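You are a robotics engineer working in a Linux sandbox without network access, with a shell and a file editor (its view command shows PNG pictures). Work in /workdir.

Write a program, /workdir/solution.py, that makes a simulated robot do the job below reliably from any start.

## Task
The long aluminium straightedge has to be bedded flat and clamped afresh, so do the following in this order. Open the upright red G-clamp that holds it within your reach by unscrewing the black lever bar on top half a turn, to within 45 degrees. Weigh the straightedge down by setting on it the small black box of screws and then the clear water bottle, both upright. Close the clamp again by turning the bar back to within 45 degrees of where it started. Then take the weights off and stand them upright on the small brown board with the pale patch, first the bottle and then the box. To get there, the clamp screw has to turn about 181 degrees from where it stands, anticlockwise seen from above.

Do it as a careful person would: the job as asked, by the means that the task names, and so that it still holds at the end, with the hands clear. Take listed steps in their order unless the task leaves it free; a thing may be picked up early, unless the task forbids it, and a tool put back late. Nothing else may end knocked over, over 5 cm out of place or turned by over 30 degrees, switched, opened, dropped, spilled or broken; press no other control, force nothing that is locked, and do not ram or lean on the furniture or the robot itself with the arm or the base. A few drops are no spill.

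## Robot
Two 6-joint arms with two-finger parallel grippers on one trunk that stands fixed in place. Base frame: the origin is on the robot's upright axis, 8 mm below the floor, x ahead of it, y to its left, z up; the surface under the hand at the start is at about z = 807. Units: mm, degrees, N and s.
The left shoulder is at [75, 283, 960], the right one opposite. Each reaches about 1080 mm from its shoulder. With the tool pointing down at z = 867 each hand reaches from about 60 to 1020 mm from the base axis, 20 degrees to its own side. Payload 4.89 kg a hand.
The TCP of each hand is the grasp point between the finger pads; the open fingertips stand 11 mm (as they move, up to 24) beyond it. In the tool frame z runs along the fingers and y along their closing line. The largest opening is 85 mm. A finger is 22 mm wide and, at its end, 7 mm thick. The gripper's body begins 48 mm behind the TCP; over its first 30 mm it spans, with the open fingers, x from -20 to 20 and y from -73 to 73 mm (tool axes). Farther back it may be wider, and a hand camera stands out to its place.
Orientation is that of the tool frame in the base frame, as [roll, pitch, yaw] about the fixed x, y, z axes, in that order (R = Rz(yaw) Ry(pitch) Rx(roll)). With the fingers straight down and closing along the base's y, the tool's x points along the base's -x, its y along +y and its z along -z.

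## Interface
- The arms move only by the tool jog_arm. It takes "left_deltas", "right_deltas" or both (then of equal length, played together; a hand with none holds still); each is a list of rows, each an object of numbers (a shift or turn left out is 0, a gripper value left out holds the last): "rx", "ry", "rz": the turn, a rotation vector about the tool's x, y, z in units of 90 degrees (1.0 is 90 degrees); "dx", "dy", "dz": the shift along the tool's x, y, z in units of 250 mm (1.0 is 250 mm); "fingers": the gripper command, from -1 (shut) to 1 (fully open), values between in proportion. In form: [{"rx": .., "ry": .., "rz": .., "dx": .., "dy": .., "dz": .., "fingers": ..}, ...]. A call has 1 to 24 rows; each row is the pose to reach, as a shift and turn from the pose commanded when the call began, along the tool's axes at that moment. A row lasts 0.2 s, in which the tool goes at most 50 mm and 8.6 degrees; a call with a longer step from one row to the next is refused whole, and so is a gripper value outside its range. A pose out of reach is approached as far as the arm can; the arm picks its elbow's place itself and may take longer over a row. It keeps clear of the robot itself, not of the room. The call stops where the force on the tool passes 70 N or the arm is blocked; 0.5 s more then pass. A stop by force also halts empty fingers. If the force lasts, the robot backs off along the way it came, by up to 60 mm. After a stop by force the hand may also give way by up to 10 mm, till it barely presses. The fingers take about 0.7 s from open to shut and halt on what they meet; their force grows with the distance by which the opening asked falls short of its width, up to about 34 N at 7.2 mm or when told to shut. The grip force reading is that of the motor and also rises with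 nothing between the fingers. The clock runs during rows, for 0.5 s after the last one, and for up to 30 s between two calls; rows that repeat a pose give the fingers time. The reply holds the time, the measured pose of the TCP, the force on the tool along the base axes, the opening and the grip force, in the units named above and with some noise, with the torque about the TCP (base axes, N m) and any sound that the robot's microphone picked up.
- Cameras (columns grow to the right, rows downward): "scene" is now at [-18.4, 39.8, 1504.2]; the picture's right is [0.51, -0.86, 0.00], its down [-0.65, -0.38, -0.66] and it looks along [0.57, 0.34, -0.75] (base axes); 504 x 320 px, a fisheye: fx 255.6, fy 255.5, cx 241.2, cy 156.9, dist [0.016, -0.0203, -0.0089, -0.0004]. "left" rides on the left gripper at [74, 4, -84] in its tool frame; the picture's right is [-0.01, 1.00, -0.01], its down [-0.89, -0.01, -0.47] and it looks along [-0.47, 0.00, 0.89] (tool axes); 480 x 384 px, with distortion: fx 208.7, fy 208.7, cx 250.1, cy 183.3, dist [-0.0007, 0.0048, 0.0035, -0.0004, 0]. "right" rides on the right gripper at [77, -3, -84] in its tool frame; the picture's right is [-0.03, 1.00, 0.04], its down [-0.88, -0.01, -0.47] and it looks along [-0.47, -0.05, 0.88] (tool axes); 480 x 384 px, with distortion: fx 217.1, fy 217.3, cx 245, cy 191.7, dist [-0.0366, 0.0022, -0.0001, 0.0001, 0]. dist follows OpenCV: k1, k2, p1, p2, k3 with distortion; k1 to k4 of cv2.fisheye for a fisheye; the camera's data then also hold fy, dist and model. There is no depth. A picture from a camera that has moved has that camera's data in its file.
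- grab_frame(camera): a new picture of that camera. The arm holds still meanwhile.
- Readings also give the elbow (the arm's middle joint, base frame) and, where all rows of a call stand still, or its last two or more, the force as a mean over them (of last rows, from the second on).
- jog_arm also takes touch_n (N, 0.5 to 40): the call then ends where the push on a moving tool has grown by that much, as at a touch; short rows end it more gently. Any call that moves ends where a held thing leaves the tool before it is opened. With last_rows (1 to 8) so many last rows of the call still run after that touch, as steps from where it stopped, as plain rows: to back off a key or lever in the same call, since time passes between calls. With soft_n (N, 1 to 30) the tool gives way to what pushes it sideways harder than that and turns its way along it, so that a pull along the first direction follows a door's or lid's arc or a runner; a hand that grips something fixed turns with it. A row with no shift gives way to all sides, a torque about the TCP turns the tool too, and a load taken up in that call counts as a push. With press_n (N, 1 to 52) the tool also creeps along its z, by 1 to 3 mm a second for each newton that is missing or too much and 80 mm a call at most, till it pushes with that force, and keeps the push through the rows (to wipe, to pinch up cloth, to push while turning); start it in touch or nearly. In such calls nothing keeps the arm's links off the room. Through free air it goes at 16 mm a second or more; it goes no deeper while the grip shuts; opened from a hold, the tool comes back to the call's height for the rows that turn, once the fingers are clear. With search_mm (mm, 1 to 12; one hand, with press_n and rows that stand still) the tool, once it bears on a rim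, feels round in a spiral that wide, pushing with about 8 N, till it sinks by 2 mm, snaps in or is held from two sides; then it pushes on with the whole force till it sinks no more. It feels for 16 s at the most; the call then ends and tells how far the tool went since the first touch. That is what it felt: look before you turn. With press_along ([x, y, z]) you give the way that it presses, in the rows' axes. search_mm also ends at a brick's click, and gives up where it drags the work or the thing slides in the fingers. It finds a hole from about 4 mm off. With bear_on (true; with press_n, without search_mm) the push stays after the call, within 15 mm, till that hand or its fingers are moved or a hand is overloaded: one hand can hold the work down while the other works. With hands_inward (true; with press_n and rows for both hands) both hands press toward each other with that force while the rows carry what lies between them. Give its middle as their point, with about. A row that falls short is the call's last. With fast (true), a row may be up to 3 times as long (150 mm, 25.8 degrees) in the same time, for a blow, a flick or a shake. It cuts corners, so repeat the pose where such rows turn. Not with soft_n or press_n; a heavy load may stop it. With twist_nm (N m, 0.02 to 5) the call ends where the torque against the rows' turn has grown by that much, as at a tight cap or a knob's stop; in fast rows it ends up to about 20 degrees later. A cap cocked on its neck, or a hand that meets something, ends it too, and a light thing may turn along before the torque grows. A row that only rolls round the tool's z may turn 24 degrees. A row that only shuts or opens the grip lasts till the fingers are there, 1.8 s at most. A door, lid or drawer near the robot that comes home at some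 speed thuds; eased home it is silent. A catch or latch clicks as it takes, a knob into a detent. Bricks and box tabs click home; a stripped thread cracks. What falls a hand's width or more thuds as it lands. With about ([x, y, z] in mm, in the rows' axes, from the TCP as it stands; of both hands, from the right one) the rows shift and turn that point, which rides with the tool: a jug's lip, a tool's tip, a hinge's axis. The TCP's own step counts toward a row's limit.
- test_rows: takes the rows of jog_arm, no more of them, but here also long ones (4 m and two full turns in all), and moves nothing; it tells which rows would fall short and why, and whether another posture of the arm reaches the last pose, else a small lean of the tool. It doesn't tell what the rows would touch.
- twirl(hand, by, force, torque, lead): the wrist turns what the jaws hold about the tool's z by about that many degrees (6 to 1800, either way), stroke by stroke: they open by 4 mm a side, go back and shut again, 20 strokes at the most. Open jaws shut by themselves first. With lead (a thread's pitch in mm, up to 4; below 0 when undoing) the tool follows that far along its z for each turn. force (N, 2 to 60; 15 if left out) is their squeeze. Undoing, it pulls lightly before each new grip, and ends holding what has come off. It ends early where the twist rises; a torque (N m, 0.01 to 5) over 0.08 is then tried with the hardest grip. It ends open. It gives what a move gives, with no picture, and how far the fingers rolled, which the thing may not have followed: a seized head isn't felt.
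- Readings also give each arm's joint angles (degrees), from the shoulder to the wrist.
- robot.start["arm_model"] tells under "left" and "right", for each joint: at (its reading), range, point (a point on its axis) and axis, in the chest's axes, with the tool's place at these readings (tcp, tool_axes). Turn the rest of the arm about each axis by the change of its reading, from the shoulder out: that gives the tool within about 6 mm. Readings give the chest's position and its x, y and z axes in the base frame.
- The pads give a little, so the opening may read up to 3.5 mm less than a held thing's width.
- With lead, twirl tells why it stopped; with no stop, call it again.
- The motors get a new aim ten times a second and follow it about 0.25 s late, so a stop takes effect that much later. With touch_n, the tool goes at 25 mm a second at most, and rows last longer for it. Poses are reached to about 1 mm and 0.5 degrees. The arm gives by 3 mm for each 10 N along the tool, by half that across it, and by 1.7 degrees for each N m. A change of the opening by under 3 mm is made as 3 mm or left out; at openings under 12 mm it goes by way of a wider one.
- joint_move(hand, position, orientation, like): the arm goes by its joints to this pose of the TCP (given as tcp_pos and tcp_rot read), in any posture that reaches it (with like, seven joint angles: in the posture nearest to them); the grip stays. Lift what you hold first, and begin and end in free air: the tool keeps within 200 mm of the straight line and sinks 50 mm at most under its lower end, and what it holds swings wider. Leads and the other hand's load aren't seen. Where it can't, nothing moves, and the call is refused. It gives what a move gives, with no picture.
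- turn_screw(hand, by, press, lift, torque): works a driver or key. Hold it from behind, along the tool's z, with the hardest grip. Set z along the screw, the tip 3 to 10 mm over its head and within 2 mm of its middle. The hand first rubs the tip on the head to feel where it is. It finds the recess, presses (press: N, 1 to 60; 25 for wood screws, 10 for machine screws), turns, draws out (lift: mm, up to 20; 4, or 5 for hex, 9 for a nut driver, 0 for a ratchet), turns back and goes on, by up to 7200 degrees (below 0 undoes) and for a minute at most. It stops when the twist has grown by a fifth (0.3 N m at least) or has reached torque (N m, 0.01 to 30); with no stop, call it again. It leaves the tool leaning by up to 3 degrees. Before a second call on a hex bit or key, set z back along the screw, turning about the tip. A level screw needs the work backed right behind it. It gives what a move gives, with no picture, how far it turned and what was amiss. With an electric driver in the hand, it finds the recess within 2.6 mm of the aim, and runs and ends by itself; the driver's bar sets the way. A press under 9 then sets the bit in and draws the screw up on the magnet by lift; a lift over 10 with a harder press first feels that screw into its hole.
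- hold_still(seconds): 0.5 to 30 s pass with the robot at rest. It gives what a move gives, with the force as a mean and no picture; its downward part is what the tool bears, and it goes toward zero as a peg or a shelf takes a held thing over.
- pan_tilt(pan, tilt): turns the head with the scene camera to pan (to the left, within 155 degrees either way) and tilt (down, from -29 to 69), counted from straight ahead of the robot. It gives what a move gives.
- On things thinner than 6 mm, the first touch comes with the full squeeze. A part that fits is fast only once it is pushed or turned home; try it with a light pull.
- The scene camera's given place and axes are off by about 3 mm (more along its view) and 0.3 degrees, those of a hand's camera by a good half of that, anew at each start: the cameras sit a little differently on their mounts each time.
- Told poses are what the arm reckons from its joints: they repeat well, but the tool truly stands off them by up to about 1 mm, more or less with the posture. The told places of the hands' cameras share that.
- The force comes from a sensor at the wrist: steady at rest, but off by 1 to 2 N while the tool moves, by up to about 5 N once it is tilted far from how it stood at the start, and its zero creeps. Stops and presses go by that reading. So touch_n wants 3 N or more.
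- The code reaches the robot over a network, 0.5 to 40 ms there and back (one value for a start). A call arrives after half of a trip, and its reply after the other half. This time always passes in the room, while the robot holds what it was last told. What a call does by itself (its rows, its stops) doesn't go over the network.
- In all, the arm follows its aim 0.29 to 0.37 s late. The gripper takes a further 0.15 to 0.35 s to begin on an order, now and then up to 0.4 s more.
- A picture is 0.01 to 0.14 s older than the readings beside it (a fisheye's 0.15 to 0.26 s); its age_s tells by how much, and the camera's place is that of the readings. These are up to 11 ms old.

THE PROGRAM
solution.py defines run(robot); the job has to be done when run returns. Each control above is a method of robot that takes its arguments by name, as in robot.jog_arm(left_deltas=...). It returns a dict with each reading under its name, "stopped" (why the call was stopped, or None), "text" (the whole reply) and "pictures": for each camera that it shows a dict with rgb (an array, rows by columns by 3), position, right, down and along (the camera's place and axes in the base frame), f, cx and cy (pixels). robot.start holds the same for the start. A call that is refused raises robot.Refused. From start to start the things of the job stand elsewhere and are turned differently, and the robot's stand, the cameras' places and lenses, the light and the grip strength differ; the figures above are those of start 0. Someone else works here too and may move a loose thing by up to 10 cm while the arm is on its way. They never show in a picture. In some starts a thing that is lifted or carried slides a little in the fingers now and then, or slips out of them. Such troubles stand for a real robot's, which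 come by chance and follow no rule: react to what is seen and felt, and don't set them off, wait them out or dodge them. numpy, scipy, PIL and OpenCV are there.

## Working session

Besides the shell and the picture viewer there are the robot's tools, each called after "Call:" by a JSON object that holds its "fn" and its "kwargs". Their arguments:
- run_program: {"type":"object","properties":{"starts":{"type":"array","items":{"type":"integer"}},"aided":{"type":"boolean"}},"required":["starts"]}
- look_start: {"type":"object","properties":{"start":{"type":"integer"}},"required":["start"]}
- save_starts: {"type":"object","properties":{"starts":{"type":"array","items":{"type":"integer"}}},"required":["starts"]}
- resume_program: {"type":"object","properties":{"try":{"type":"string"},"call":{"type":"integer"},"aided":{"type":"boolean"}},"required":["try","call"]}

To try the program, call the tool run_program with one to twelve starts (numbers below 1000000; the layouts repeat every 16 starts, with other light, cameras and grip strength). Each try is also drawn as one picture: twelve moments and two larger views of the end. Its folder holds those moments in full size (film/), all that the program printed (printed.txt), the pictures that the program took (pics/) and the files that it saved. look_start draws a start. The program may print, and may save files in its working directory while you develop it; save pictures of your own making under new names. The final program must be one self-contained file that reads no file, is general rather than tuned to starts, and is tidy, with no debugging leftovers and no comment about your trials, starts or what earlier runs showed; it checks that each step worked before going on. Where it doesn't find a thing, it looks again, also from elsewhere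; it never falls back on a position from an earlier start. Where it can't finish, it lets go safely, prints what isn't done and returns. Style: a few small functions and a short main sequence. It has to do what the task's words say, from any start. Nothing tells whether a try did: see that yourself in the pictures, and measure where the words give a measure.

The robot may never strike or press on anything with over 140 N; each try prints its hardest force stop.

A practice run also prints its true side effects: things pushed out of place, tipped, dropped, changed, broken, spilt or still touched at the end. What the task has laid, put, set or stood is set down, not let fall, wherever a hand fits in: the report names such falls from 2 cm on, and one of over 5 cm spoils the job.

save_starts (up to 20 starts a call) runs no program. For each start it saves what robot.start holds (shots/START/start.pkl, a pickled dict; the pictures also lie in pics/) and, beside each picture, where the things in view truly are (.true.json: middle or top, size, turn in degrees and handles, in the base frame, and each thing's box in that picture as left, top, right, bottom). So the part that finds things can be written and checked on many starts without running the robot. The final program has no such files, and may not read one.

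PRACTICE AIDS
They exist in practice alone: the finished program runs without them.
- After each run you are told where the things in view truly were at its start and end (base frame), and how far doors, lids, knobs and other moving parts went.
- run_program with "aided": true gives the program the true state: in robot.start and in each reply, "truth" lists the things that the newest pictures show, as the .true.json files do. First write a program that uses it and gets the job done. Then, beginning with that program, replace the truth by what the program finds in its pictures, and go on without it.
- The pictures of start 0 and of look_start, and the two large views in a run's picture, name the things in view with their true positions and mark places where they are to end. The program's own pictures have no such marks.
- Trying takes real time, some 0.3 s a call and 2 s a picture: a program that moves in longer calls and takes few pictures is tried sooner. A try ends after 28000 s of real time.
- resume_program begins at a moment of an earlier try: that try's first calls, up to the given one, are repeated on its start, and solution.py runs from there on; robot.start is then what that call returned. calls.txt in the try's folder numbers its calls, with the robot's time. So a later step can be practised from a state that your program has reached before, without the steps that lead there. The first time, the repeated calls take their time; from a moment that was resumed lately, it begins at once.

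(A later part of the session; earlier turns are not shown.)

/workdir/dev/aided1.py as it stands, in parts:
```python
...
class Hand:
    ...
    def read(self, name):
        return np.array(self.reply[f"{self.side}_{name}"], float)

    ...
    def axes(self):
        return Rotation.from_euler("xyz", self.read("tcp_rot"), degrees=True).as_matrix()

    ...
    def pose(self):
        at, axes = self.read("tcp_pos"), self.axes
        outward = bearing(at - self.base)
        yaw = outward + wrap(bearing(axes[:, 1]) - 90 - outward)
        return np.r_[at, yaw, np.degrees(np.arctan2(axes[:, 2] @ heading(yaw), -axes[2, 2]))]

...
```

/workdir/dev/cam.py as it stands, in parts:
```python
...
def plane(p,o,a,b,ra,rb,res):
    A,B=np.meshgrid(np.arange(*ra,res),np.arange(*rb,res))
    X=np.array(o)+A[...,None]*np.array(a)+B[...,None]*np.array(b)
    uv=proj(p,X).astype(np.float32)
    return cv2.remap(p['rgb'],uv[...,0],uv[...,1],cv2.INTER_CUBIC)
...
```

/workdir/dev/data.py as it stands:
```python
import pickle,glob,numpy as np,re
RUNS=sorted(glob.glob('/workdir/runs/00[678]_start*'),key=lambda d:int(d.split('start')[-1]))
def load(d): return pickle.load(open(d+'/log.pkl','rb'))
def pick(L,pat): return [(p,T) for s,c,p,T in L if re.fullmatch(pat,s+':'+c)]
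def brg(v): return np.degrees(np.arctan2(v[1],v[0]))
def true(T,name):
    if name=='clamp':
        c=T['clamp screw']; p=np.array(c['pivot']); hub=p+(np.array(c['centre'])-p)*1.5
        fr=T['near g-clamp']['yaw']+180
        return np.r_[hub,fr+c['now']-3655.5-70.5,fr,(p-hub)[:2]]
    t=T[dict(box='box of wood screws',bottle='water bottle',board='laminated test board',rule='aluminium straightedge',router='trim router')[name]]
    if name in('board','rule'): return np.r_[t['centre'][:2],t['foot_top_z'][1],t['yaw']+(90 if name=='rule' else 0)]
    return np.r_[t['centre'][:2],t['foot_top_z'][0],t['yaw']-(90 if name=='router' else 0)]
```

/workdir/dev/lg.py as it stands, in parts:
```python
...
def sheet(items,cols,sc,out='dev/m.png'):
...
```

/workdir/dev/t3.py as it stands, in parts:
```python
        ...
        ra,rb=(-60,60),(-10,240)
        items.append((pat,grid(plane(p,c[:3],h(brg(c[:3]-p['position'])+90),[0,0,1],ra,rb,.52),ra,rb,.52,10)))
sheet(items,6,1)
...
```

View /workdir/dev/m.png

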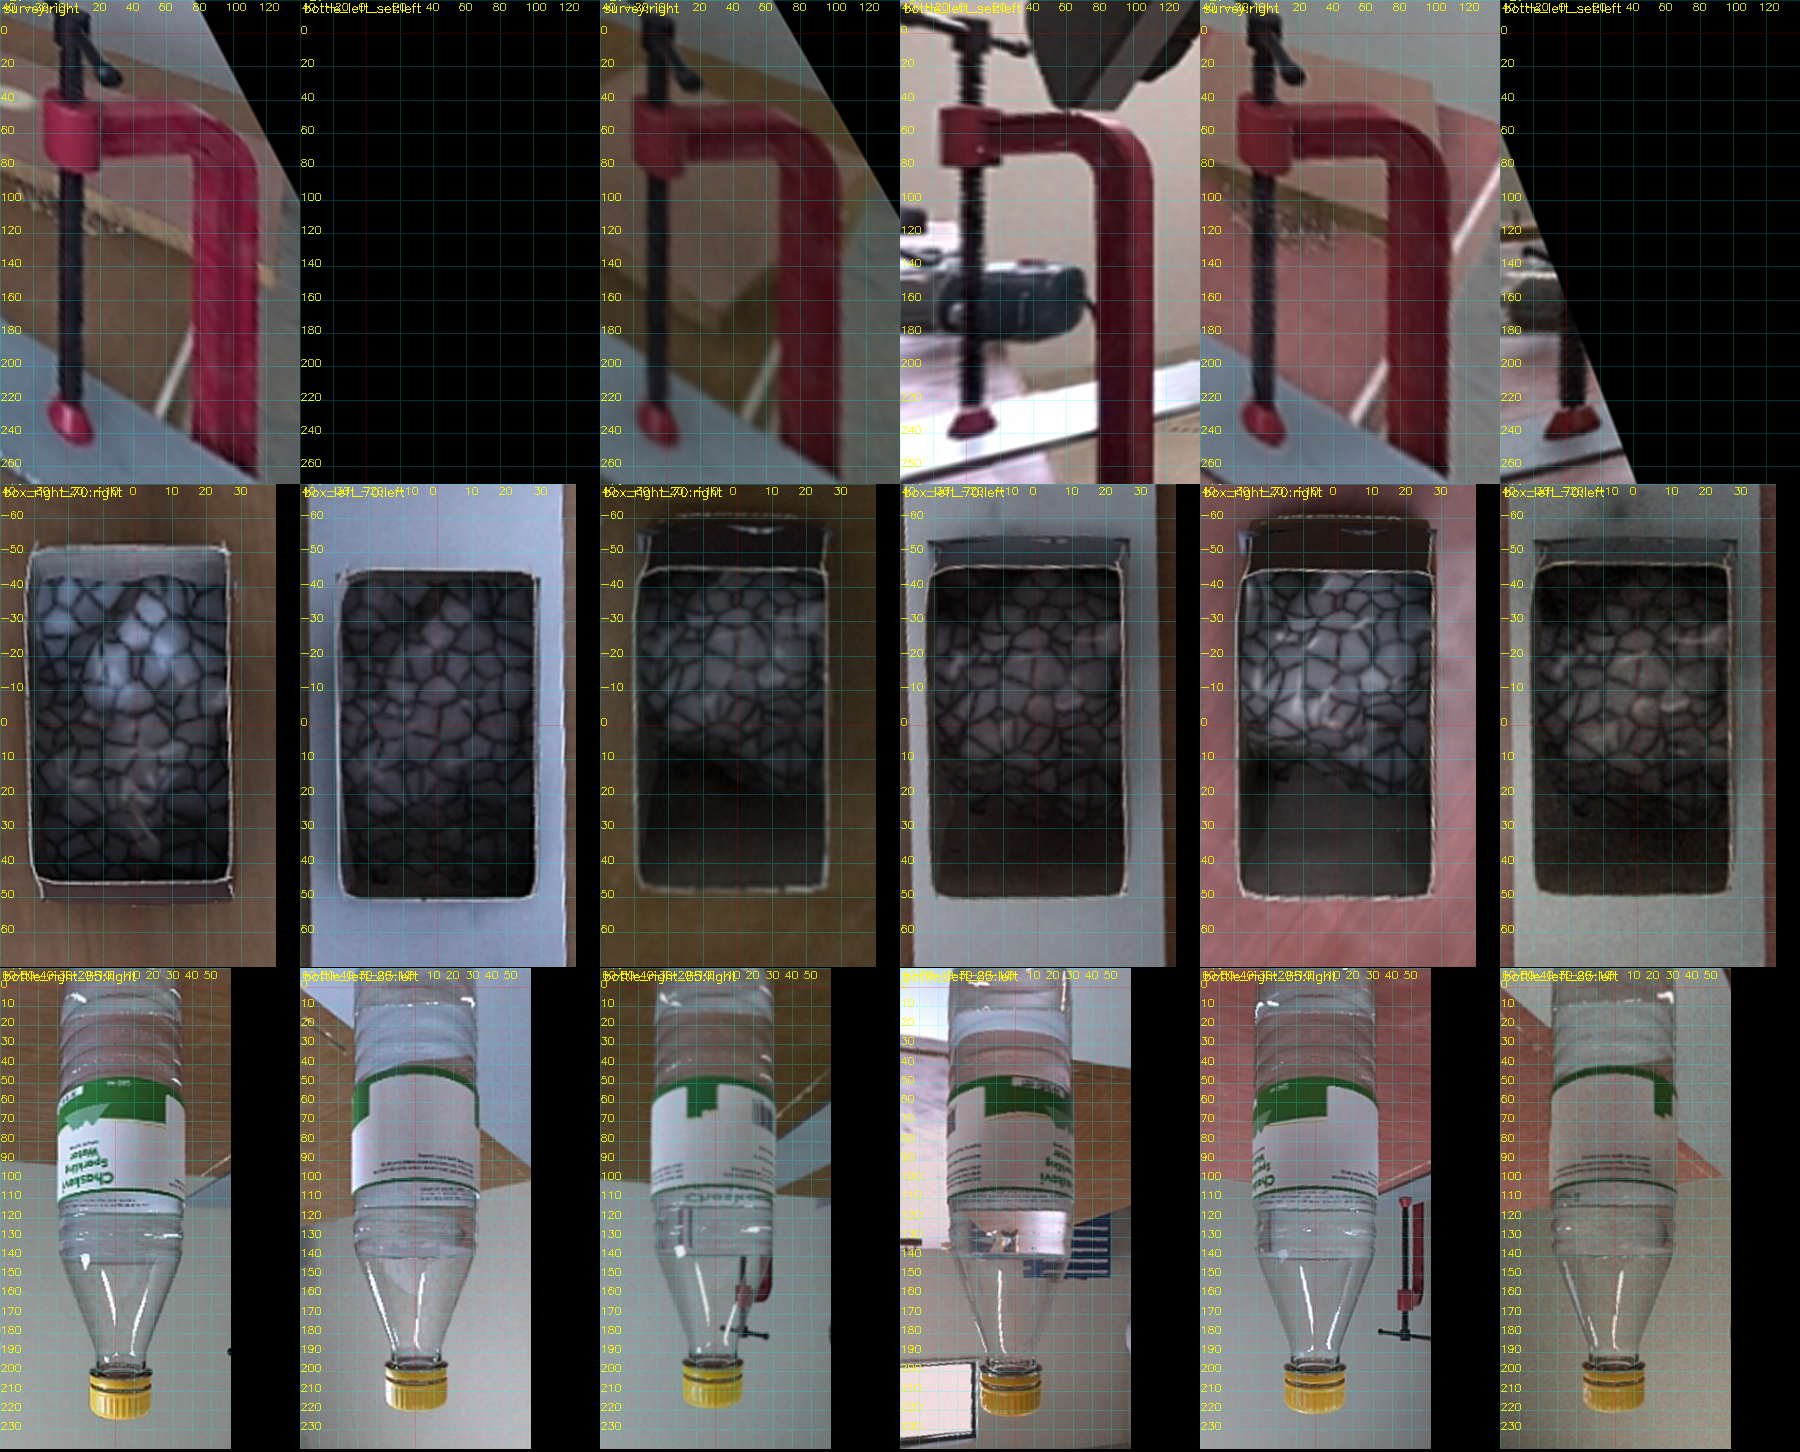

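```bash
cd /workdir && cat > dev/vis.py <<'E'
from typing import NamedTuple
import cv2
import numpy as np

UP = np.array([0.0, 0.0, 1.0])
def heading(yaw):
    a = np.radians(yaw)
    return np.stack([np.cos(a), np.sin(a), np.zeros_like(a)], -1)
def bearing(v):
    return np.degrees(np.arctan2(v[..., 1], v[..., 0]))
def wrap(angle, period=360.0):
    return (angle + period / 2) % period - period / 2
def norm(v):
    return np.sqrt(np.einsum("...i,...i", v, v))


class View:
    def __init__(self, picture, hidden=()):
        self.picture, self.at = picture, np.array(picture["position"], float)
        self.axes = np.array([picture[k] for k in ("right", "down", "along")], float)
        self.colours = np.log(cv2.GaussianBlur(np.float32(picture["rgb"]), (0, 0), 0.7) + 10)
        for *centre, radius in hidden:
            depth = (centre - self.at) @ self.axes[2]
            u, v = self.pixels(np.array(centre))
            if depth > radius:
                cv2.circle(self.colours, (int(u), int(v)), int(picture["f"] * radius / depth), (np.nan,) * 3, -1)

    def pixels(self, points):
        p, k = self.picture, self.picture["dist"]
        x, y, z = np.float32(np.tensordot(self.axes, points - self.at, (1, -1)))
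        x, y = x / np.maximum(z, 1), y / np.maximum(z, 1)
        r2 = np.clip(x * x + y * y, 1e-9, 1e4)
        if p["model"] == "fisheye":
            angle = np.arctan(np.sqrt(r2))
            gain = angle / np.sqrt(r2) * np.polyval(np.float32([*k[3::-1], 1]), angle ** 2)
            x, y = x * gain, y * gain
        else:
            r2 = np.minimum(r2, 3)
            gain = 1 + r2 * (k[0] + r2 * (k[1] + r2 * k[4])) + 2 * (k[2] * y + k[3] * x) * (r2 < 3)
            x, y = x * gain + k[3] * r2, y * gain + k[2] * r2
        return np.float32(p["f"] * x + p["cx"]), np.float32(p["fy"] * y + p["cy"])

    def colour(self, points):
        u, v = self.pixels(points.reshape(len(points), -1, 3))
        return cv2.remap(self.colours, u, v, cv2.INTER_LINEAR, borderValue=(np.nan,) * 3).reshape(points.shape)


BLACK, RED, STEEL, YELLOW, PALE = (-2, 0, 0), (3, -3, 0), (-2, 0, 2.5), (0.5, 1.5, -1.5), (0, 4, 0)


class Part(NamedTuple):
    corners: np.ndarray
    edges: list
    radius: float
    tint: tuple
    probes: int = 4
    weight: float = 1


def rod(a, b, radius, tint, **k):
    return Part(np.array([a, b], float), [(0, 1)], radius, tint, **k)


def block(levels, tint, radius=0, **k):
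    corners = [(a * x / 2, b * y / 2, z) for x, y, z in levels for a, b in ((1, 1), (-1, 1), (-1, -1), (1, -1))]
    edges = [(i, i - i % 4 + (i + 1) % 4) for i in range(len(corners))] + [(i, i + 4) for i in range(len(corners) - 4)]
    return Part(np.array(corners, float), edges, radius, tint, **k)


def contrast(view, part, corners, gap, dbg=None):
    a, b = corners[:, np.transpose(part.edges)].swapaxes(0, 1)
    distance = norm((a + b) / 2 - view.at)
    normal = np.cross(b - a, a - view.at)
    length = norm(normal)
    normal /= length[..., None] + 1e-9
    beyond = normal @ (corners - view.at).swapaxes(1, 2)
    points = a[:, :, None] + (b - a)[:, :, None] * ((np.arange(part.probes) + 0.5) / part.probes)[:, None]
    gap = np.maximum(gap, 1.3 * distance / view.picture["f"])
    total = weight = 0
    for side in (1, -1):
        shown = ((side * beyond).max(-1) < 1e-3) * length / distance
        offsets = np.maximum(part.radius - gap, (side * beyond).min(-1) / 2), part.radius + gap
        inside, outside = (view.colour(points + (side * o[..., None] * normal)[:, :, None]) for o in offsets)
        if dbg is not None:
            dbg.append((points + side * part.radius * normal[:, :, None])[shown > 0].reshape(-1, 3))
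        if part.tint:
            step = (inside - outside) @ np.float32(part.tint)
        else:
            own = view.colour(0.7 * corners + 0.3 * corners.mean(1, keepdims=True))
            own = (np.nansum(own, 1) / (np.isfinite(own).sum(1) + 1e-9))[:, None, None]
            step = np.minimum(norm((outside - own) @ MIX), 1) - np.minimum(norm((inside - own) @ MIX), 1.5)
        total = total + (shown * np.nan_to_num(np.tanh(step)).mean(-1)).sum(1)
        weight = weight + shown.sum(1)
    return total / weight

MIX = np.float32([[1, 8, 0], [1, -8, 6], [1, 0, -6]])


def placed(corners, pose, yaw):
    x, y, z = corners.T[..., None]
    return pose[:, None, :3] + x * heading(yaw)[:, None] + y * heading(yaw + 90)[:, None] + z * UP


def score(parts, views, poses, gap, dbg=None):
    total = 0
    for part in parts:
        corners = placed(part.corners, poses, poses[:, 4 if part.tint == RED else 3])
        if poses.shape[1] > 5:
            corners[..., :2] -= poses[:, None, 5:7] * part.corners[:, 2:] / 240
        total = total + part.weight * np.array([contrast(v, part, corners, gap, dbg) for v in views])
    return total / sum(p.weight for p in parts)


def fit(parts, views, guesses, step, gap, rounds=14, keep=12, kids=16):
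    rng = np.random.default_rng(0)
    poses = np.array(guesses, float)
    for shrink in np.geomspace(1, 0.04, rounds):
        marks = np.concatenate([score(parts, views, poses[i:i + 1000], gap * shrink).mean(0) for i in range(0, len(poses), 1000)])
        best = poses[np.argsort(-marks)[:keep]]
        poses = np.vstack([best, *(best + shrink * np.array(step) * rng.normal(size=(kids, *best.shape)))])
    return best[0], marks.max()


def grid(*axes):
    return np.stack(np.meshgrid(*axes, indexing="ij"), -1).reshape(-1, len(axes))


RULE = [block([(800, 100, 0)], STEEL, probes=24)._replace(edges=[(0, 1), (2, 3)])]
CLAMP = [rod((-58, 0, 0), (-12, 0, 0), 4, BLACK), rod((12, 0, 0), (58, 0, 0), 4, BLACK),
         rod((0, 0, 8), (0, 0, -10), 10, BLACK, weight=0.5), rod((0, 0, -90), (0, 0, -220), 6.5, BLACK),
         rod((0, 0, -48), (0, 0, -76), 14, RED, weight=0.5), rod((0, 0, -230), (0, 0, -238), 10, RED, weight=0.5),
         rod((22, 0, -61), (75, 0, -61), 11, RED), rod((90, 0, -85), (90, 0, -230), 13, RED)]
BOX = [block([(110, 70, 0), (110, 70, 27), (94, 55, 52)], BLACK, probes=4)]
BOTTLE = [block([(20, 20, 201), (20, 20, 208)], YELLOW, radius=4, probes=2, weight=2), rod((0, 0, 55), (0, 0, 112), 32, STEEL)]
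patch = block([(30, 20, 0)], PALE, radius=15, weight=0.4, probes=2)
BOARD = [block([(300, 200, 0)], None, probes=10), patch._replace(corners=patch.corners + (57, 0, 0))]
ROUTER = [rod((-65, 0, 38), (0, 0, 38), 38, BLACK), rod((-65, 0, 38), (85, 0, 38), 34, (-3, 0, 3))]


def draw(view, parts, pose, sc=1):
    im = cv2.resize(view.picture['rgb'], None, fx=sc, fy=sc, interpolation=cv2.INTER_CUBIC)
    dbg = []; score(parts, [view], np.array([pose], float), 0, dbg)
    for pts in dbg:
        for u, v in zip(*view.pixels(pts)):
            if abs(u) < 5000 and abs(v) < 5000: cv2.circle(im, (int((u + .5) * sc), int((v + .5) * sc)), 1, (0, 255, 0), -1)
    return im
E
cat > dev/t4.py <<'E'
import sys,time; sys.path.insert(0,'dev')
from data import *; from vis import *; from lg import sheet
np.set_printoptions(suppress=True,precision=1,linewidth=200)
R=np.arange
which=sys.argv[1].split(',')
items=[]
for d in RUNS:
    L=load(d); P=pick(L,'survey:.*'); T=P[-1][1]; V=[View(p) for p,_ in P]
    tr=true(T,'rule'); z=tr[2]-6; out=d[-7:]
    f=lambda parts,pose:' '.join('%.2f'%s for s in score(parts,V,pose[None],0)[:,0])
    t0=time.time()
    if 'rule' in which:
        r,s=fit(RULE,V,grid(800,R(-300,301,12),R(780,831,25),R(-20,21,2)),[0,8,8,1.5],20)
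        out+=' rule %.2f [%s] off %.1f dz %.1f dyaw %.1f'%(s,f(RULE,r),(r[:3]-tr[:3])@heading(tr[3]+90),r[2]-tr[2],wrap(r[3]-tr[3],180))
    if 'clamp' in which:
        g=grid(R(-450,101,12),R(-36,37,12),0,R(0,180,30),R(0,360,30),0,0)
        g[:,:3]=tr[:3]+240*UP+g[:,:1]*heading(tr[3])+g[:,1:2]*heading(tr[3]+90)
        r,s=fit(CLAMP,V,g,[6,6,6,14,12,3,3],12); e=r-true(T,'clamp'); e[3]=wrap(e[3],180); e[4]=wrap(e[4])
        out+=' clamp %.2f [%s] %s'%(s,f(CLAMP,r),e)
    if 'box' in which:
        r,s=fit(BOX,V,grid(R(500,1100,20),R(-550,551,20),z,R(0,180,45)),[8,8,0,15],18); e=r-true(T,'box'); e[3]=wrap(e[3],180)
        out+=' box %.2f [%s] %s'%(s,f(BOX,r),e)
    if 'bottle' in which:
        r,s=fit(BOTTLE,V,grid(R(500,1200,14),R(-550,551,14),z,0),[6,6,4,0],12); e=r-true(T,'bottle')
        out+=' bottle %.2f [%s] %s'%(s,f(BOTTLE,r),e[:3])
    if 'board' in which:
        r,s=fit(BOARD,V,grid(R(450,1100,25),R(100,701,25),z+18,R(0,360,15)),[12,12,0,6],25); e=r-true(T,'board'); e[3]=wrap(e[3],180)
        out+=' board %.2f [%s] %s'%(s,f(BOARD,r),e); items.append((d[-7:],draw(V[1],BOARD,r)))
    if 'router' in which and 'trim router' in T:
        r,s=fit(ROUTER,V,grid(R(400,1100,20),R(-600,0,20),z,R(0,360,20)),[8,8,0,10],18); e=r-true(T,'router'); e[3]=wrap(e[3])
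        out+=' router %.2f [%s] %s'%(s,f(ROUTER,r),e)
    print(out,'%.1fs'%(time.time()-t0))
if items: sheet(items,5,.8)
E
python dev/t4.py rule & python dev/t4.py bottle > /tmp/b.txt; wait; cat /tmp/b.txt
```

```text
_start0 rule 0.75 [0.72 0.73 0.80] off 0.2 dz 3.0 dyaw 0.3 0.2s
_start1 rule 0.78 [0.80 0.77 0.78] off -0.6 dz -3.5 dyaw 0.4 0.2s
_start2 rule 0.83 [0.83 0.87 0.79] off -2.1 dz -1.6 dyaw 0.1 0.2s
_start3 rule 0.68 [0.71 0.72 0.62] off -1.0 dz -1.5 dyaw -0.2 0.2s
_start4 rule 0.70 [0.76 0.72 0.63] off -0.3 dz -2.4 dyaw -0.4 0.2s
_start5 rule 0.76 [0.80 0.80 0.69] off -0.6 dz 0.0 dyaw 0.2 0.2s
_start6 rule 0.66 [0.61 0.74 0.63] off 0.3 dz -2.1 dyaw -0.5 0.2s
_start7 rule 0.63 [0.62 0.67 0.62] off 1.7 dz -3.1 dyaw 0.7 0.2s
_start8 rule 0.67 [0.68 0.69 0.65] off 0.4 dz 0.8 dyaw 0.2 0.2s
_start9 rule 0.78 [0.77 0.81 0.76] off 0.6 dz 0.4 dyaw -0.2 0.2s
start10 rule 0.62 [0.58 0.73 0.56] off 0.0 dz -0.7 dyaw 0.4 0.2s
start11 rule 0.69 [0.68 0.67 0.73] off 1.0 dz 0.2 dyaw 0.5 0.2s
start12 rule 0.65 [0.57 0.73 0.64] off 2.4 dz 0.9 dyaw 0.1 0.2s
start13 rule 0.72 [0.71 0.68 0.77] off -1.6 dz -1.9 dyaw -0.3 0.2s
start14 rule 0.79 [0.83 0.79 0.77] off 2.4 dz 1.7 dyaw 0.1 0.2s
start15 rule 0.65 [0.61 0.69 0.66] off -0.3 dz -0.3 dyaw 0.4 0.2s
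start17 rule 0.76 [0.76 0.79 0.73] off -0.4 dz -0.7 dyaw 0.7 0.2s
start28 rule 0.67 [0.51 0.75 0.74] off 0.6 dz -0.5 dyaw -0.1 0.2s
_start0 bottle 0.53 [0.73 0.10 0.77] [-2.3 -0.1  8.1] 0.2s
_start1 bottle 0.74 [0.78 0.74 0.69] [-1.5 -1.5 -0.3] 0.2s
_start2 bottle 0.53 [0.74 0.13 0.72] [-3.  -1.4  4.7] 0.2s
_start3 bottle 0.58 [0.63 0.66 0.45] [-1.  -3.   5.7] 0.2s
_start4 bottle 0.51 [0.77 0.14 0.61] [-1.7 -2.4  7. ] 0.2s
_start5 bottle 0.57 [0.73 0.25 0.72] [ 1.7 -1.5  2.6] 0.2s
_start6 bottle 0.48 [0.62 0.08 0.73] [-0.2 -2.2  3.1] 0.2s
_start7 bottle 0.56 [0.76 0.23 0.69] [12.6  5.8 -4.1] 0.2s
_start8 bottle 0.53 [0.75 0.02 0.82] [8.9 3.1 0.4] 0.2s
_start9 bottle 0.53 [0.71 0.12 0.77] [1.4 0.5 0.9] 0.2s
start10 bottle 0.45 [0.68 -0.01 0.66] [21.4  3.4 -4.1] 0.2s
start11 bottle 0.47 [0.68 0.03 0.70] [2.5 1.2 1.8] 0.2s
start12 bottle 0.52 [0.71 0.13 0.71] [ 7.6  3.  -1.9] 0.2s
start13 bottle 0.55 [0.79 0.06 0.82] [-1.3 -0.8  4.9] 0.2s
start14 bottle 0.52 [0.78 0.04 0.73] [3.4 1.9 4.6] 0.2s
start15 bottle 0.49 [0.74 0.05 0.67] [15.8  5.9 -3.5] 0.2s
start17 bottle 0.71 [0.75 0.77 0.61] [ 2.1 -1.7  2.1] 0.2s
start28 bottle 0.61 [0.49 0.61 0.74] [-2.2 -1.5  3.1] 0.2s
```

```bash
cd /workdir && export OMP_NUM_THREADS=1 OPENBLAS_NUM_THREADS=1; (python dev/t4.py box; python dev/t4.py router) > /tmp/a.txt & (python dev/t4.py clamp; python dev/t4.py board) > /tmp/b.txt; wait; cat /tmp/a.txt /tmp/b.txt
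```

```text
_start0 box 0.70 [0.68 0.86 0.55] [ 0.2 -0.6  0.   3.1] 0.6s
_start1 box 0.66 [0.70 0.70 0.57] [-2.7 -1.1  0.   2.3] 0.6s
_start2 box 0.67 [0.69 0.81 0.51] [ 0.6 -3.3  0.   1.8] 0.5s
_start3 box 0.57 [0.63 0.52 0.55] [ 4.6 -2.1  0.   8.7] 0.5s
_start4 box 0.43 [0.54 0.49 0.27] [ 1.7 -4.9  0.   2. ] 0.5s
_start5 box 0.42 [0.52 0.45 0.29] [ 1.6 -4.1 -1.  -2.4] 0.5s
_start6 box 0.53 [0.43 0.71 0.44] [-1.3 -1.   0.   4.2] 0.5s
_start7 box 0.61 [0.61 0.77 0.46] [ 1.2  2.7 -1.   4.4] 0.5s
_start8 box 0.57 [0.55 0.67 0.49] [ 0.3 -0.4  0.   1.2] 0.5s
_start9 box 0.67 [0.68 0.77 0.57] [ 0.7 -0.7 -1.  -0.4] 0.5s
start10 box 0.41 [0.65 0.30 0.28] [4.2 8.  0.  3. ] 0.5s
start11 box 0.71 [0.76 0.76 0.62] [-0.9  0.6  0.  -3.9] 0.5s
start12 box 0.60 [0.49 0.82 0.50] [ 0.2 -3.1  0.  -4.7] 0.6s
start13 box 0.58 [0.75 0.49 0.50] [ 0.8 -2.7  0.   2.2] 0.6s
start14 box 0.50 [0.61 0.57 0.30] [-0.5  2.   0.   6.8] 0.6s
start15 box 0.58 [0.51 0.72 0.50] [-1.7 -1.1  0.  -2.3] 0.6s
start17 box 0.60 [0.72 0.69 0.40] [ 1.1 -0.   0.   2.4] 0.6s
start28 box 0.42 [0.43 0.35 0.48] [ 0.1 -1.7  0.  -0.1] 0.6s
_start0 router 0.48 [0.51 0.44 0.50] [234.7  55.1   3.  126.7] 0.2s
_start1 router 0.55 [0.65 0.32 0.68] [-3.9 10.6  3.  -1.9] 0.2s
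_start2 router 0.59 [0.58 0.69 0.51] [250.1  38.6   3.  136.5] 0.2s
_start3 router 0.47 [0.43 0.55 0.43] [254.9  53.4   3.  141.1] 0.2s
_start4 router 0.38 [0.42 0.44 0.28] [242.3  87.9   3.  -32.2] 0.2s
_start5 router 0.34 [0.42 0.34 0.26] [ 141.    33.9    3.  -129.8] 0.2s
_start6 router 0.36 [0.31 0.39 0.37] [230.5  59.6   3.  141.7] 0.2s
_start7 router 0.42 [0.35 0.44 0.46] [160.5 119.4   3.  132.1] 0.2s
_start8 router 0.57 [0.53 0.54 0.64] [4.1 8.1 3.  2.8] 0.2s
_start9 router 0.53 [0.56 0.55 0.49] [258.9 164.6   3.  126.5] 0.2s
start10 router 0.53 [0.57 0.40 0.61] [4.  7.2 3.  2.6] 0.2s
start11 router 0.64 [0.61 0.59 0.73] [2.4 9.6 4.  2.6] 0.2s
start12 router 0.53 [0.59 0.62 0.40] [258.5 129.8   3.  -74.3] 0.2s
start13 router 0.49 [0.56 0.41 0.51] [236.9 -11.2   3.   45.9] 0.2s
start14 router 0.41 [0.40 0.46 0.35] [246.2 124.4   4.  130. ] 0.2s
start15 router 0.55 [0.50 0.57 0.59] [-6.2 13.2  3.   2.3] 0.2s
start17 0.0s
start28 router 0.50 [0.54 0.33 0.64] [-0.5 12.2  3.  -1. ] 0.2s
_start0 clamp 0.83 [0.85 0.80 0.85] [-2.2  1.8  1.3 -1.1  1.2  0.7 -2.6] 0.8s
_start1 clamp 0.80 [0.85 0.80 0.77] [-0.6 -1.2 -2.8  0.7  0.9  0.5 -0. ] 0.8s
_start2 clamp 0.82 [0.85 0.82 0.78] [ 0.4 -0.1 -0.5 -0.9  0.5 -1.2 -2.2] 0.8s
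_start3 clamp 0.64 [0.71 0.53 0.68] [ 2.2 -1.9 -1.4 -0.7  0.9 -0.5  1. ] 0.8s
_start4 clamp 0.81 [0.83 0.76 0.83] [-1.1 -1.6 -1.2 -1.2  0.  -0.1  0.7] 0.8s
_start5 clamp 0.75 [0.77 0.77 0.72] [ 1.6 -2.6 -1.2  0.1  1.4 -0.2  0. ] 0.8s
_start6 clamp 0.70 [0.69 0.68 0.74] [-0.5  1.6  0.2 -0.8  2.  -2.  -0.2] 0.8s
_start7 clamp 0.72 [0.75 0.66 0.74] [ 0.7  2.6 -2.3 -0.2  1.6 -1.8  1.2] 0.8s
_start8 clamp 0.77 [0.76 0.75 0.79] [-0.4 -2.5 -0.6  0.1  0.  -0.8  4. ] 0.8s
_start9 clamp 0.74 [0.78 0.65 0.80] [-1.7  0.6 -1.2 -0.4  1.   0.4  1.4] 0.8s
start10 clamp 0.64 [0.65 0.61 0.67] [ 2.3 -0.5 -2.2  0.4  1.1 -1.9  2.5] 0.8s
start11 clamp 0.75 [0.78 0.71 0.76] [-0.9  0.2 -1.  -0.5  1.4 -0.7  0.3] 0.8s
start12 clamp 0.72 [0.71 0.73 0.74] [ 0.9  1.   0.6 -0.4 -0.  -1.6  3.2] 0.8s
start13 clamp 0.73 [0.74 0.67 0.79] [ 1.  -1.8  2.8 -0.3  1.5 -3.7  2. ] 0.8s
start14 clamp 0.70 [0.81 0.64 0.64] [ 1.7 -0.4 -1.6 -0.6 -0.6  0.2  0.8] 0.8s
start15 clamp 0.67 [0.67 0.69 0.64] [ 1.4  0.5 -1.6 -1.   3.3 -1.6  0.6] 0.8s
start17 clamp 0.81 [0.86 0.78 0.79] [-1.3 -0.8  0.7  0.8  1.2  1.8  0.6] 0.8s
start28 clamp 0.65 [0.60 0.62 0.74] [ 0.7  0.3 -0.6 -0.2  0.7 -2.1  2.4] 0.8s
_start0 board 0.37 [0.66 0.60 -0.14] [-1.  -2.   0.   0.6] 0.8s
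_start1 board 0.38 [0.62 0.46 0.04] [-1.4 -4.2  0.  -0.1] 0.8s
_start2 board 0.34 [0.66 0.60 -0.25] [-0.1 -1.6  0.   0.4] 0.8s
_start3 board 0.29 [0.49 0.52 -0.12] [-1.1 -2.2  0.   0.1] 0.7s
_start4 board 0.61 [0.65 0.60 0.58] [-0.8  0.2  0.   0.2] 0.7s
_start5 board 0.20 [0.31 0.18 0.12] [258.4 -12.4  -1.   89.3] 0.7s
_start6 board 0.60 [0.62 0.62 0.55] [-1.3 -0.4  0.  -0.6] 0.8s
_start7 board 0.49 [0.58 0.65 0.23] [-4.3  2.  -1.  -0.3] 0.8s
_start8 board 0.37 [0.61 0.53 -0.04] [2.1 0.2 0.  0.2] 0.8s
_start9 board 0.35 [0.60 0.55 -0.11] [-4.2 -0.2 -1.   1.3] 0.7s
start10 board 0.14 [0.05 0.12 0.24] [-13.5  -8.7   0.   13.1] 0.7s
start11 board 0.26 [0.67 0.59 -0.48] [-4.4  0.6  0.   0.7] 0.7s
start12 board 0.56 [0.49 0.62 0.57] [-0.3 -1.2  0.  -0.4] 0.7s
start13 board 0.26 [0.41 0.45 -0.08] [-1.2  0.2  0.   0.1] 0.7s
start14 board 0.40 [0.51 0.28 0.40] [ 7.3 -1.6  0.   1.4] 0.7s
start15 board 0.27 [0.55 0.56 -0.29] [ 0.5 -0.3  0.  -0.5] 0.7s
start17 board 0.38 [0.68 0.56 -0.09] [-1.  -1.9  0.   0.2] 0.8s
start28 board 0.49 [0.27 0.58 0.63] [-1.5 -5.4  0.  -0.7] 0.7s
```

View /workdir/dev/m.png

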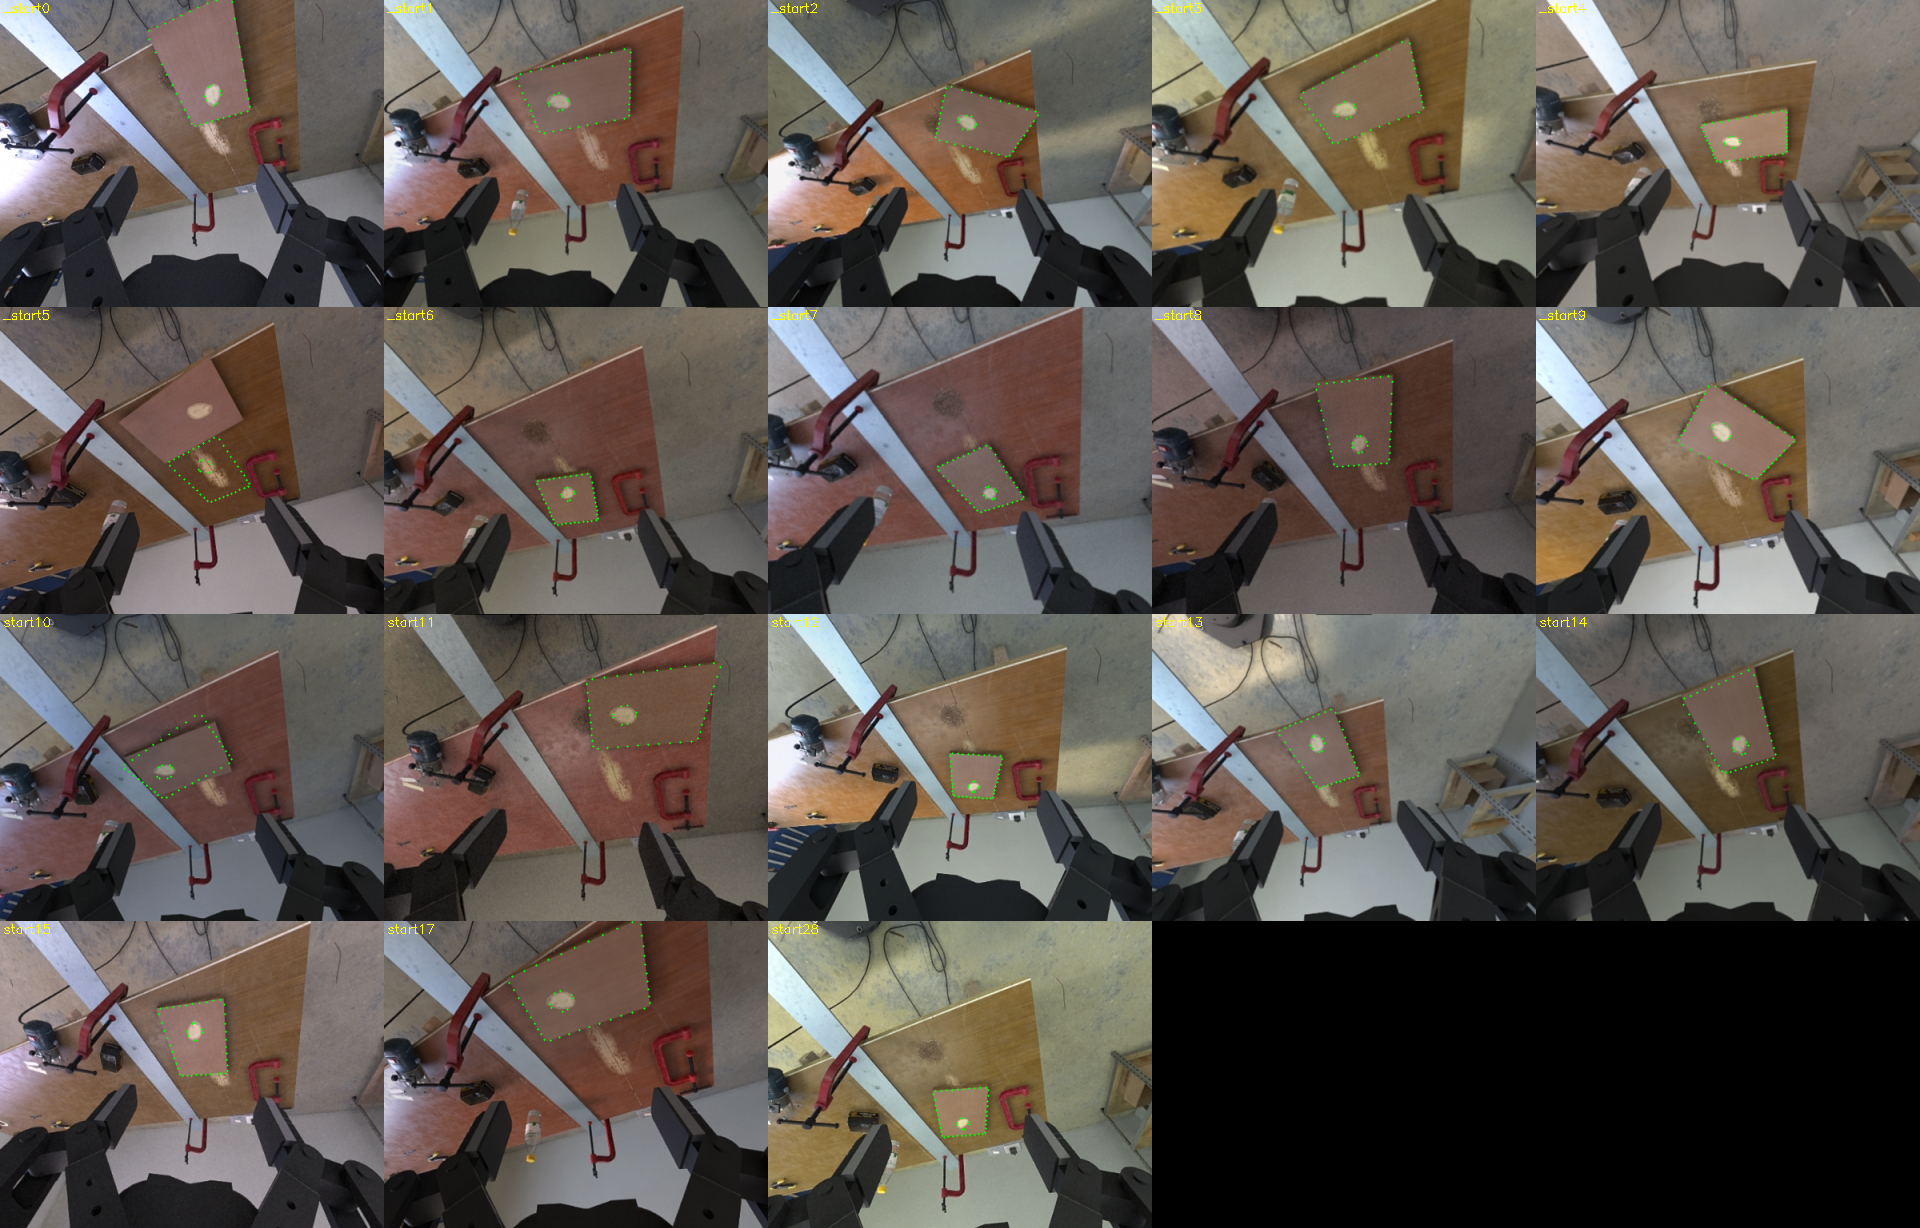

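```bash
cd /workdir && python - <<'E'
import re
s=open('dev/vis.py').read()
old=s[s.index("            own = view.colour(0.7"):s.index("        total = total + (shown *")]
new='''            if MODE[0] == 'own':
                own = np.sort(inside.reshape(len(inside), -1, 3), 1)
                own = own[np.arange(len(own)), np.isfinite(own[..., 0]).sum(1) // 2][:, None, None]
                step = np.minimum(MODE[1] * norm((outside - own) @ MIX), 1.5) - np.minimum(MODE[1] * norm((inside - own) @ MIX), 1.5)
            elif MODE[0] == 'edge':
                step = MODE[1] * np.nan_to_num(inside - outside) @ MIX
                step = norm((step / np.maximum(norm(step), 1)[..., None]).mean(-2, keepdims=True)) ** MODE[2]
            elif MODE[0] == 'deep':
                deep = view.colour(points + (side * (2.5 * offsets[0])[..., None] * normal)[:, :, None])
                step = np.minimum(MODE[1] * norm((outside - inside) @ MIX), 1.5) - np.minimum(MODE[1] * norm((inside - deep) @ MIX), 1.5)
'''
s=s.replace(old,new).replace("MIX = np","MODE = ['own', 1]\nMIX = np")
open('dev/vis.py','w').write(s)
E
cat > dev/t5.py <<'E'
import sys,time; sys.path.insert(0,'dev')
from data import *; from vis import *; import vis
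np.set_printoptions(suppress=True,precision=2,linewidth=200)
R=np.arange
MODE[:]=eval(sys.argv[1]); res=[]
for d in RUNS:
  L=load(d)
  for st in ('survey','survey4'):
    P=pick(L,st+':.*')
    if not P: continue
    T=P[-1][1]; V=[View(p) for p,_ in P][:2]
    t=true(T,'board'); g=grid(R(450,1100,25),R(100,701,25),t[2],R(0,360,15))
    near=norm(g[:,:2]-t[:2])<120
    r,s=fit(BOARD,V,g[near],[12,12,0,6],20); r2,s2=fit(BOARD,V,g[~near],[12,12,0,6],20)
    c1,c2=score(BOARD,V,g[near],20).mean(0).max(),score(BOARD,V,g[~near],20).mean(0).max()
    res.append([norm(r[:2]-t[:2]),abs(wrap(r[3]-t[3],180)),s,s2,s-s2,c1-c2])
res=np.array(res); print(MODE,'\n min',res.min(0),'\n mean',res.mean(0),'\n max',res.max(0))
E
export OMP_NUM_THREADS=1 OPENBLAS_NUM_THREADS=1; printf '%s\n' '("own",1)' '("own",.6)' '("edge",2,2)' '("edge",1,1)' '("deep",1)' '("deep",2)' | xargs -d'\n' -P2 -n1 python dev/t5.py
```

```text
['own', 0.6] 
 min [0.62 0.02 0.4  0.27 0.03 0.03] 
 mean [3.42 0.39 0.55 0.35 0.2  0.2 ] 
 max [8.61 1.72 0.68 0.45 0.34 0.34]
['own', 1] 
 min [0.47 0.02 0.47 0.28 0.1  0.15] 
 mean [3.58 0.42 0.64 0.37 0.27 0.28] 
 max [11.47  1.08  0.77  0.45  0.43  0.4 ]
['edge', 2, 2] 
 min [0.48 0.03 0.5  0.37 0.08 0.02] 
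 mean [2.49 0.59 0.65 0.42 0.23 0.13] 
 max [4.45 1.86 0.77 0.46 0.36 0.23]
['edge', 1, 1] 
 min [0.63 0.02 0.51 0.38 0.03 0.03] 
 mean [2.51 0.49 0.65 0.47 0.18 0.11] 
 max [5.13 1.14 0.76 0.52 0.3  0.19]
['deep', 2] 
 min [0.63 0.03 0.54 0.33 0.06 0.14] 
 mean [2.84 0.36 0.68 0.42 0.26 0.28] 
 max [12.77  0.86  0.78  0.51  0.4   0.41]
['deep', 1] 
 min [0.58 0.01 0.51 0.29 0.15 0.15] 
 mean [2.85 0.36 0.65 0.39 0.26 0.28] 
 max [12.39  0.93  0.77  0.48  0.36  0.4 ]
```

```bash
cd /workdir && python - <<'E'
s=open('dev/t5.py').read()
s=s.replace("res=[]\n","res=[]\nif len(sys.argv)>2: exec(sys.argv[2])\n").replace("print(MODE,","print(sys.argv[1:],")
open('dev/t5.py','w').write(s)
E
export OMP_NUM_THREADS=1 OPENBLAS_NUM_THREADS=1; printf '%s\n' 'BOARD[0]=block([(300,200,-18),(300,200,0)],None,probes=10)' 'BOARD[1]=BOARD[1]._replace(weight=.2)' 'vis.MIX=np.float32([[2,8,0],[2,-8,6],[2,0,-6]])' 'vis.MIX=np.float32([[1,14,0],[1,-14,8],[1,0,-8]])' 'BOARD[1]=BOARD[1]._replace(weight=.2);vis.MIX=np.float32([[1.5,12,0],[1.5,-12,6],[1.5,0,-6]])' 'BOARD[1]=BOARD[1]._replace(weight=.3,radius=12)' | xargs -d'\n' -P2 -n1 python dev/t5.py '("deep",1)'
```

```text
['("deep",1)', 'BOARD[1]=BOARD[1]._replace(weight=.2)'] 
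 min [0.59 0.   0.46 0.28 0.09 0.11] 
 mean [2.7  0.38 0.65 0.37 0.28 0.26] 
 max [6.1  1.07 0.78 0.45 0.42 0.38]
['("deep",1)', 'vis.MIX=np.float32([[2,8,0],[2,-8,6],[2,0,-6]])'] 
 min [0.4  0.01 0.53 0.32 0.17 0.17] 
 mean [2.72 0.34 0.69 0.4  0.28 0.28] 
 max [11.38  1.03  0.78  0.49  0.37  0.4 ]
['("deep",1)', 'BOARD[0]=block([(300,200,-18),(300,200,0)],None,probes=10)'] 
 min [0.34 0.01 0.36 0.29 0.04 0.12] 
 mean [5.49 0.49 0.53 0.36 0.17 0.26] 
 max [22.79  2.32  0.72  0.43  0.29  0.39]
['("deep",1)', 'vis.MIX=np.float32([[1,14,0],[1,-14,8],[1,0,-8]])'] 
 min [0.3  0.03 0.53 0.31 0.16 0.14] 
 mean [2.89 0.41 0.68 0.4  0.27 0.29] 
 max [12.38  1.19  0.78  0.49  0.41  0.42]
['("deep",1)', 'BOARD[1]=BOARD[1]._replace(weight=.2);vis.MIX=np.float32([[1.5,12,0],[1.5,-12,6],[1.5,0,-6]])'] 
 min [0.66 0.   0.52 0.3  0.17 0.14] 
 mean [2.8  0.35 0.68 0.39 0.3  0.27] 
 max [12.11  0.92  0.79  0.47  0.38  0.39]
['("deep",1)', 'BOARD[1]=BOARD[1]._replace(weight=.3,radius=12)'] 
 min [0.44 0.01 0.51 0.28 0.15 0.16] 
 mean [2.87 0.4  0.67 0.39 0.28 0.28] 
 max [12.24  0.92  0.8   0.49  0.37  0.41]
```

```bash
cd /workdir && cat > dev/t6.py <<'E'
import sys; sys.path.insert(0,'dev')
from cam import *; from data import *; from lg import sheet
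items=[]
h=lambda a:np.array([np.cos(np.radians(a)),np.sin(np.radians(a)),0])
for d in [RUNS[0],RUNS[5],RUNS[10],RUNS[14]]:
    L=load(d); T=L[2][3]; c=true(T,'router'); print(c,T['router switch']['centre'],(np.array(T['router switch']['centre'])-c[:3])@np.array([h(c[3]),h(c[3]+90),[0,0,1]]).T)
    for pat in ['survey:scene','survey:left','survey:right','box_right_150:right']:
        p,_=pick(L,pat)[0]
        ra,rb=(-100,140),(-80,80)
        items.append((pat,grid(plane(p,c[:3]+[0,0,42],h(c[3]),h(c[3]-90),ra,rb,.55),ra,rb,.55,20)))
sheet(items,4,1)
E
python dev/t6.py
```

```text
[ 497. -244.  804.  -31.] [468.0, -218.0, 877.0] [-38.24884167   7.35024565  73.        ]
[ 513. -265.  803.  -34.] [486.0, -238.0, 876.0] [-37.48222285   7.28580607  73.        ]
[ 543. -235.  800.  -33.] [515.0, -208.0, 872.0] [-38.18802985   7.39421235  72.        ]
[ 533. -292.  791.  -33.] [505.0, -265.0, 864.0] [-38.18802985   7.39421235  73.        ]
```

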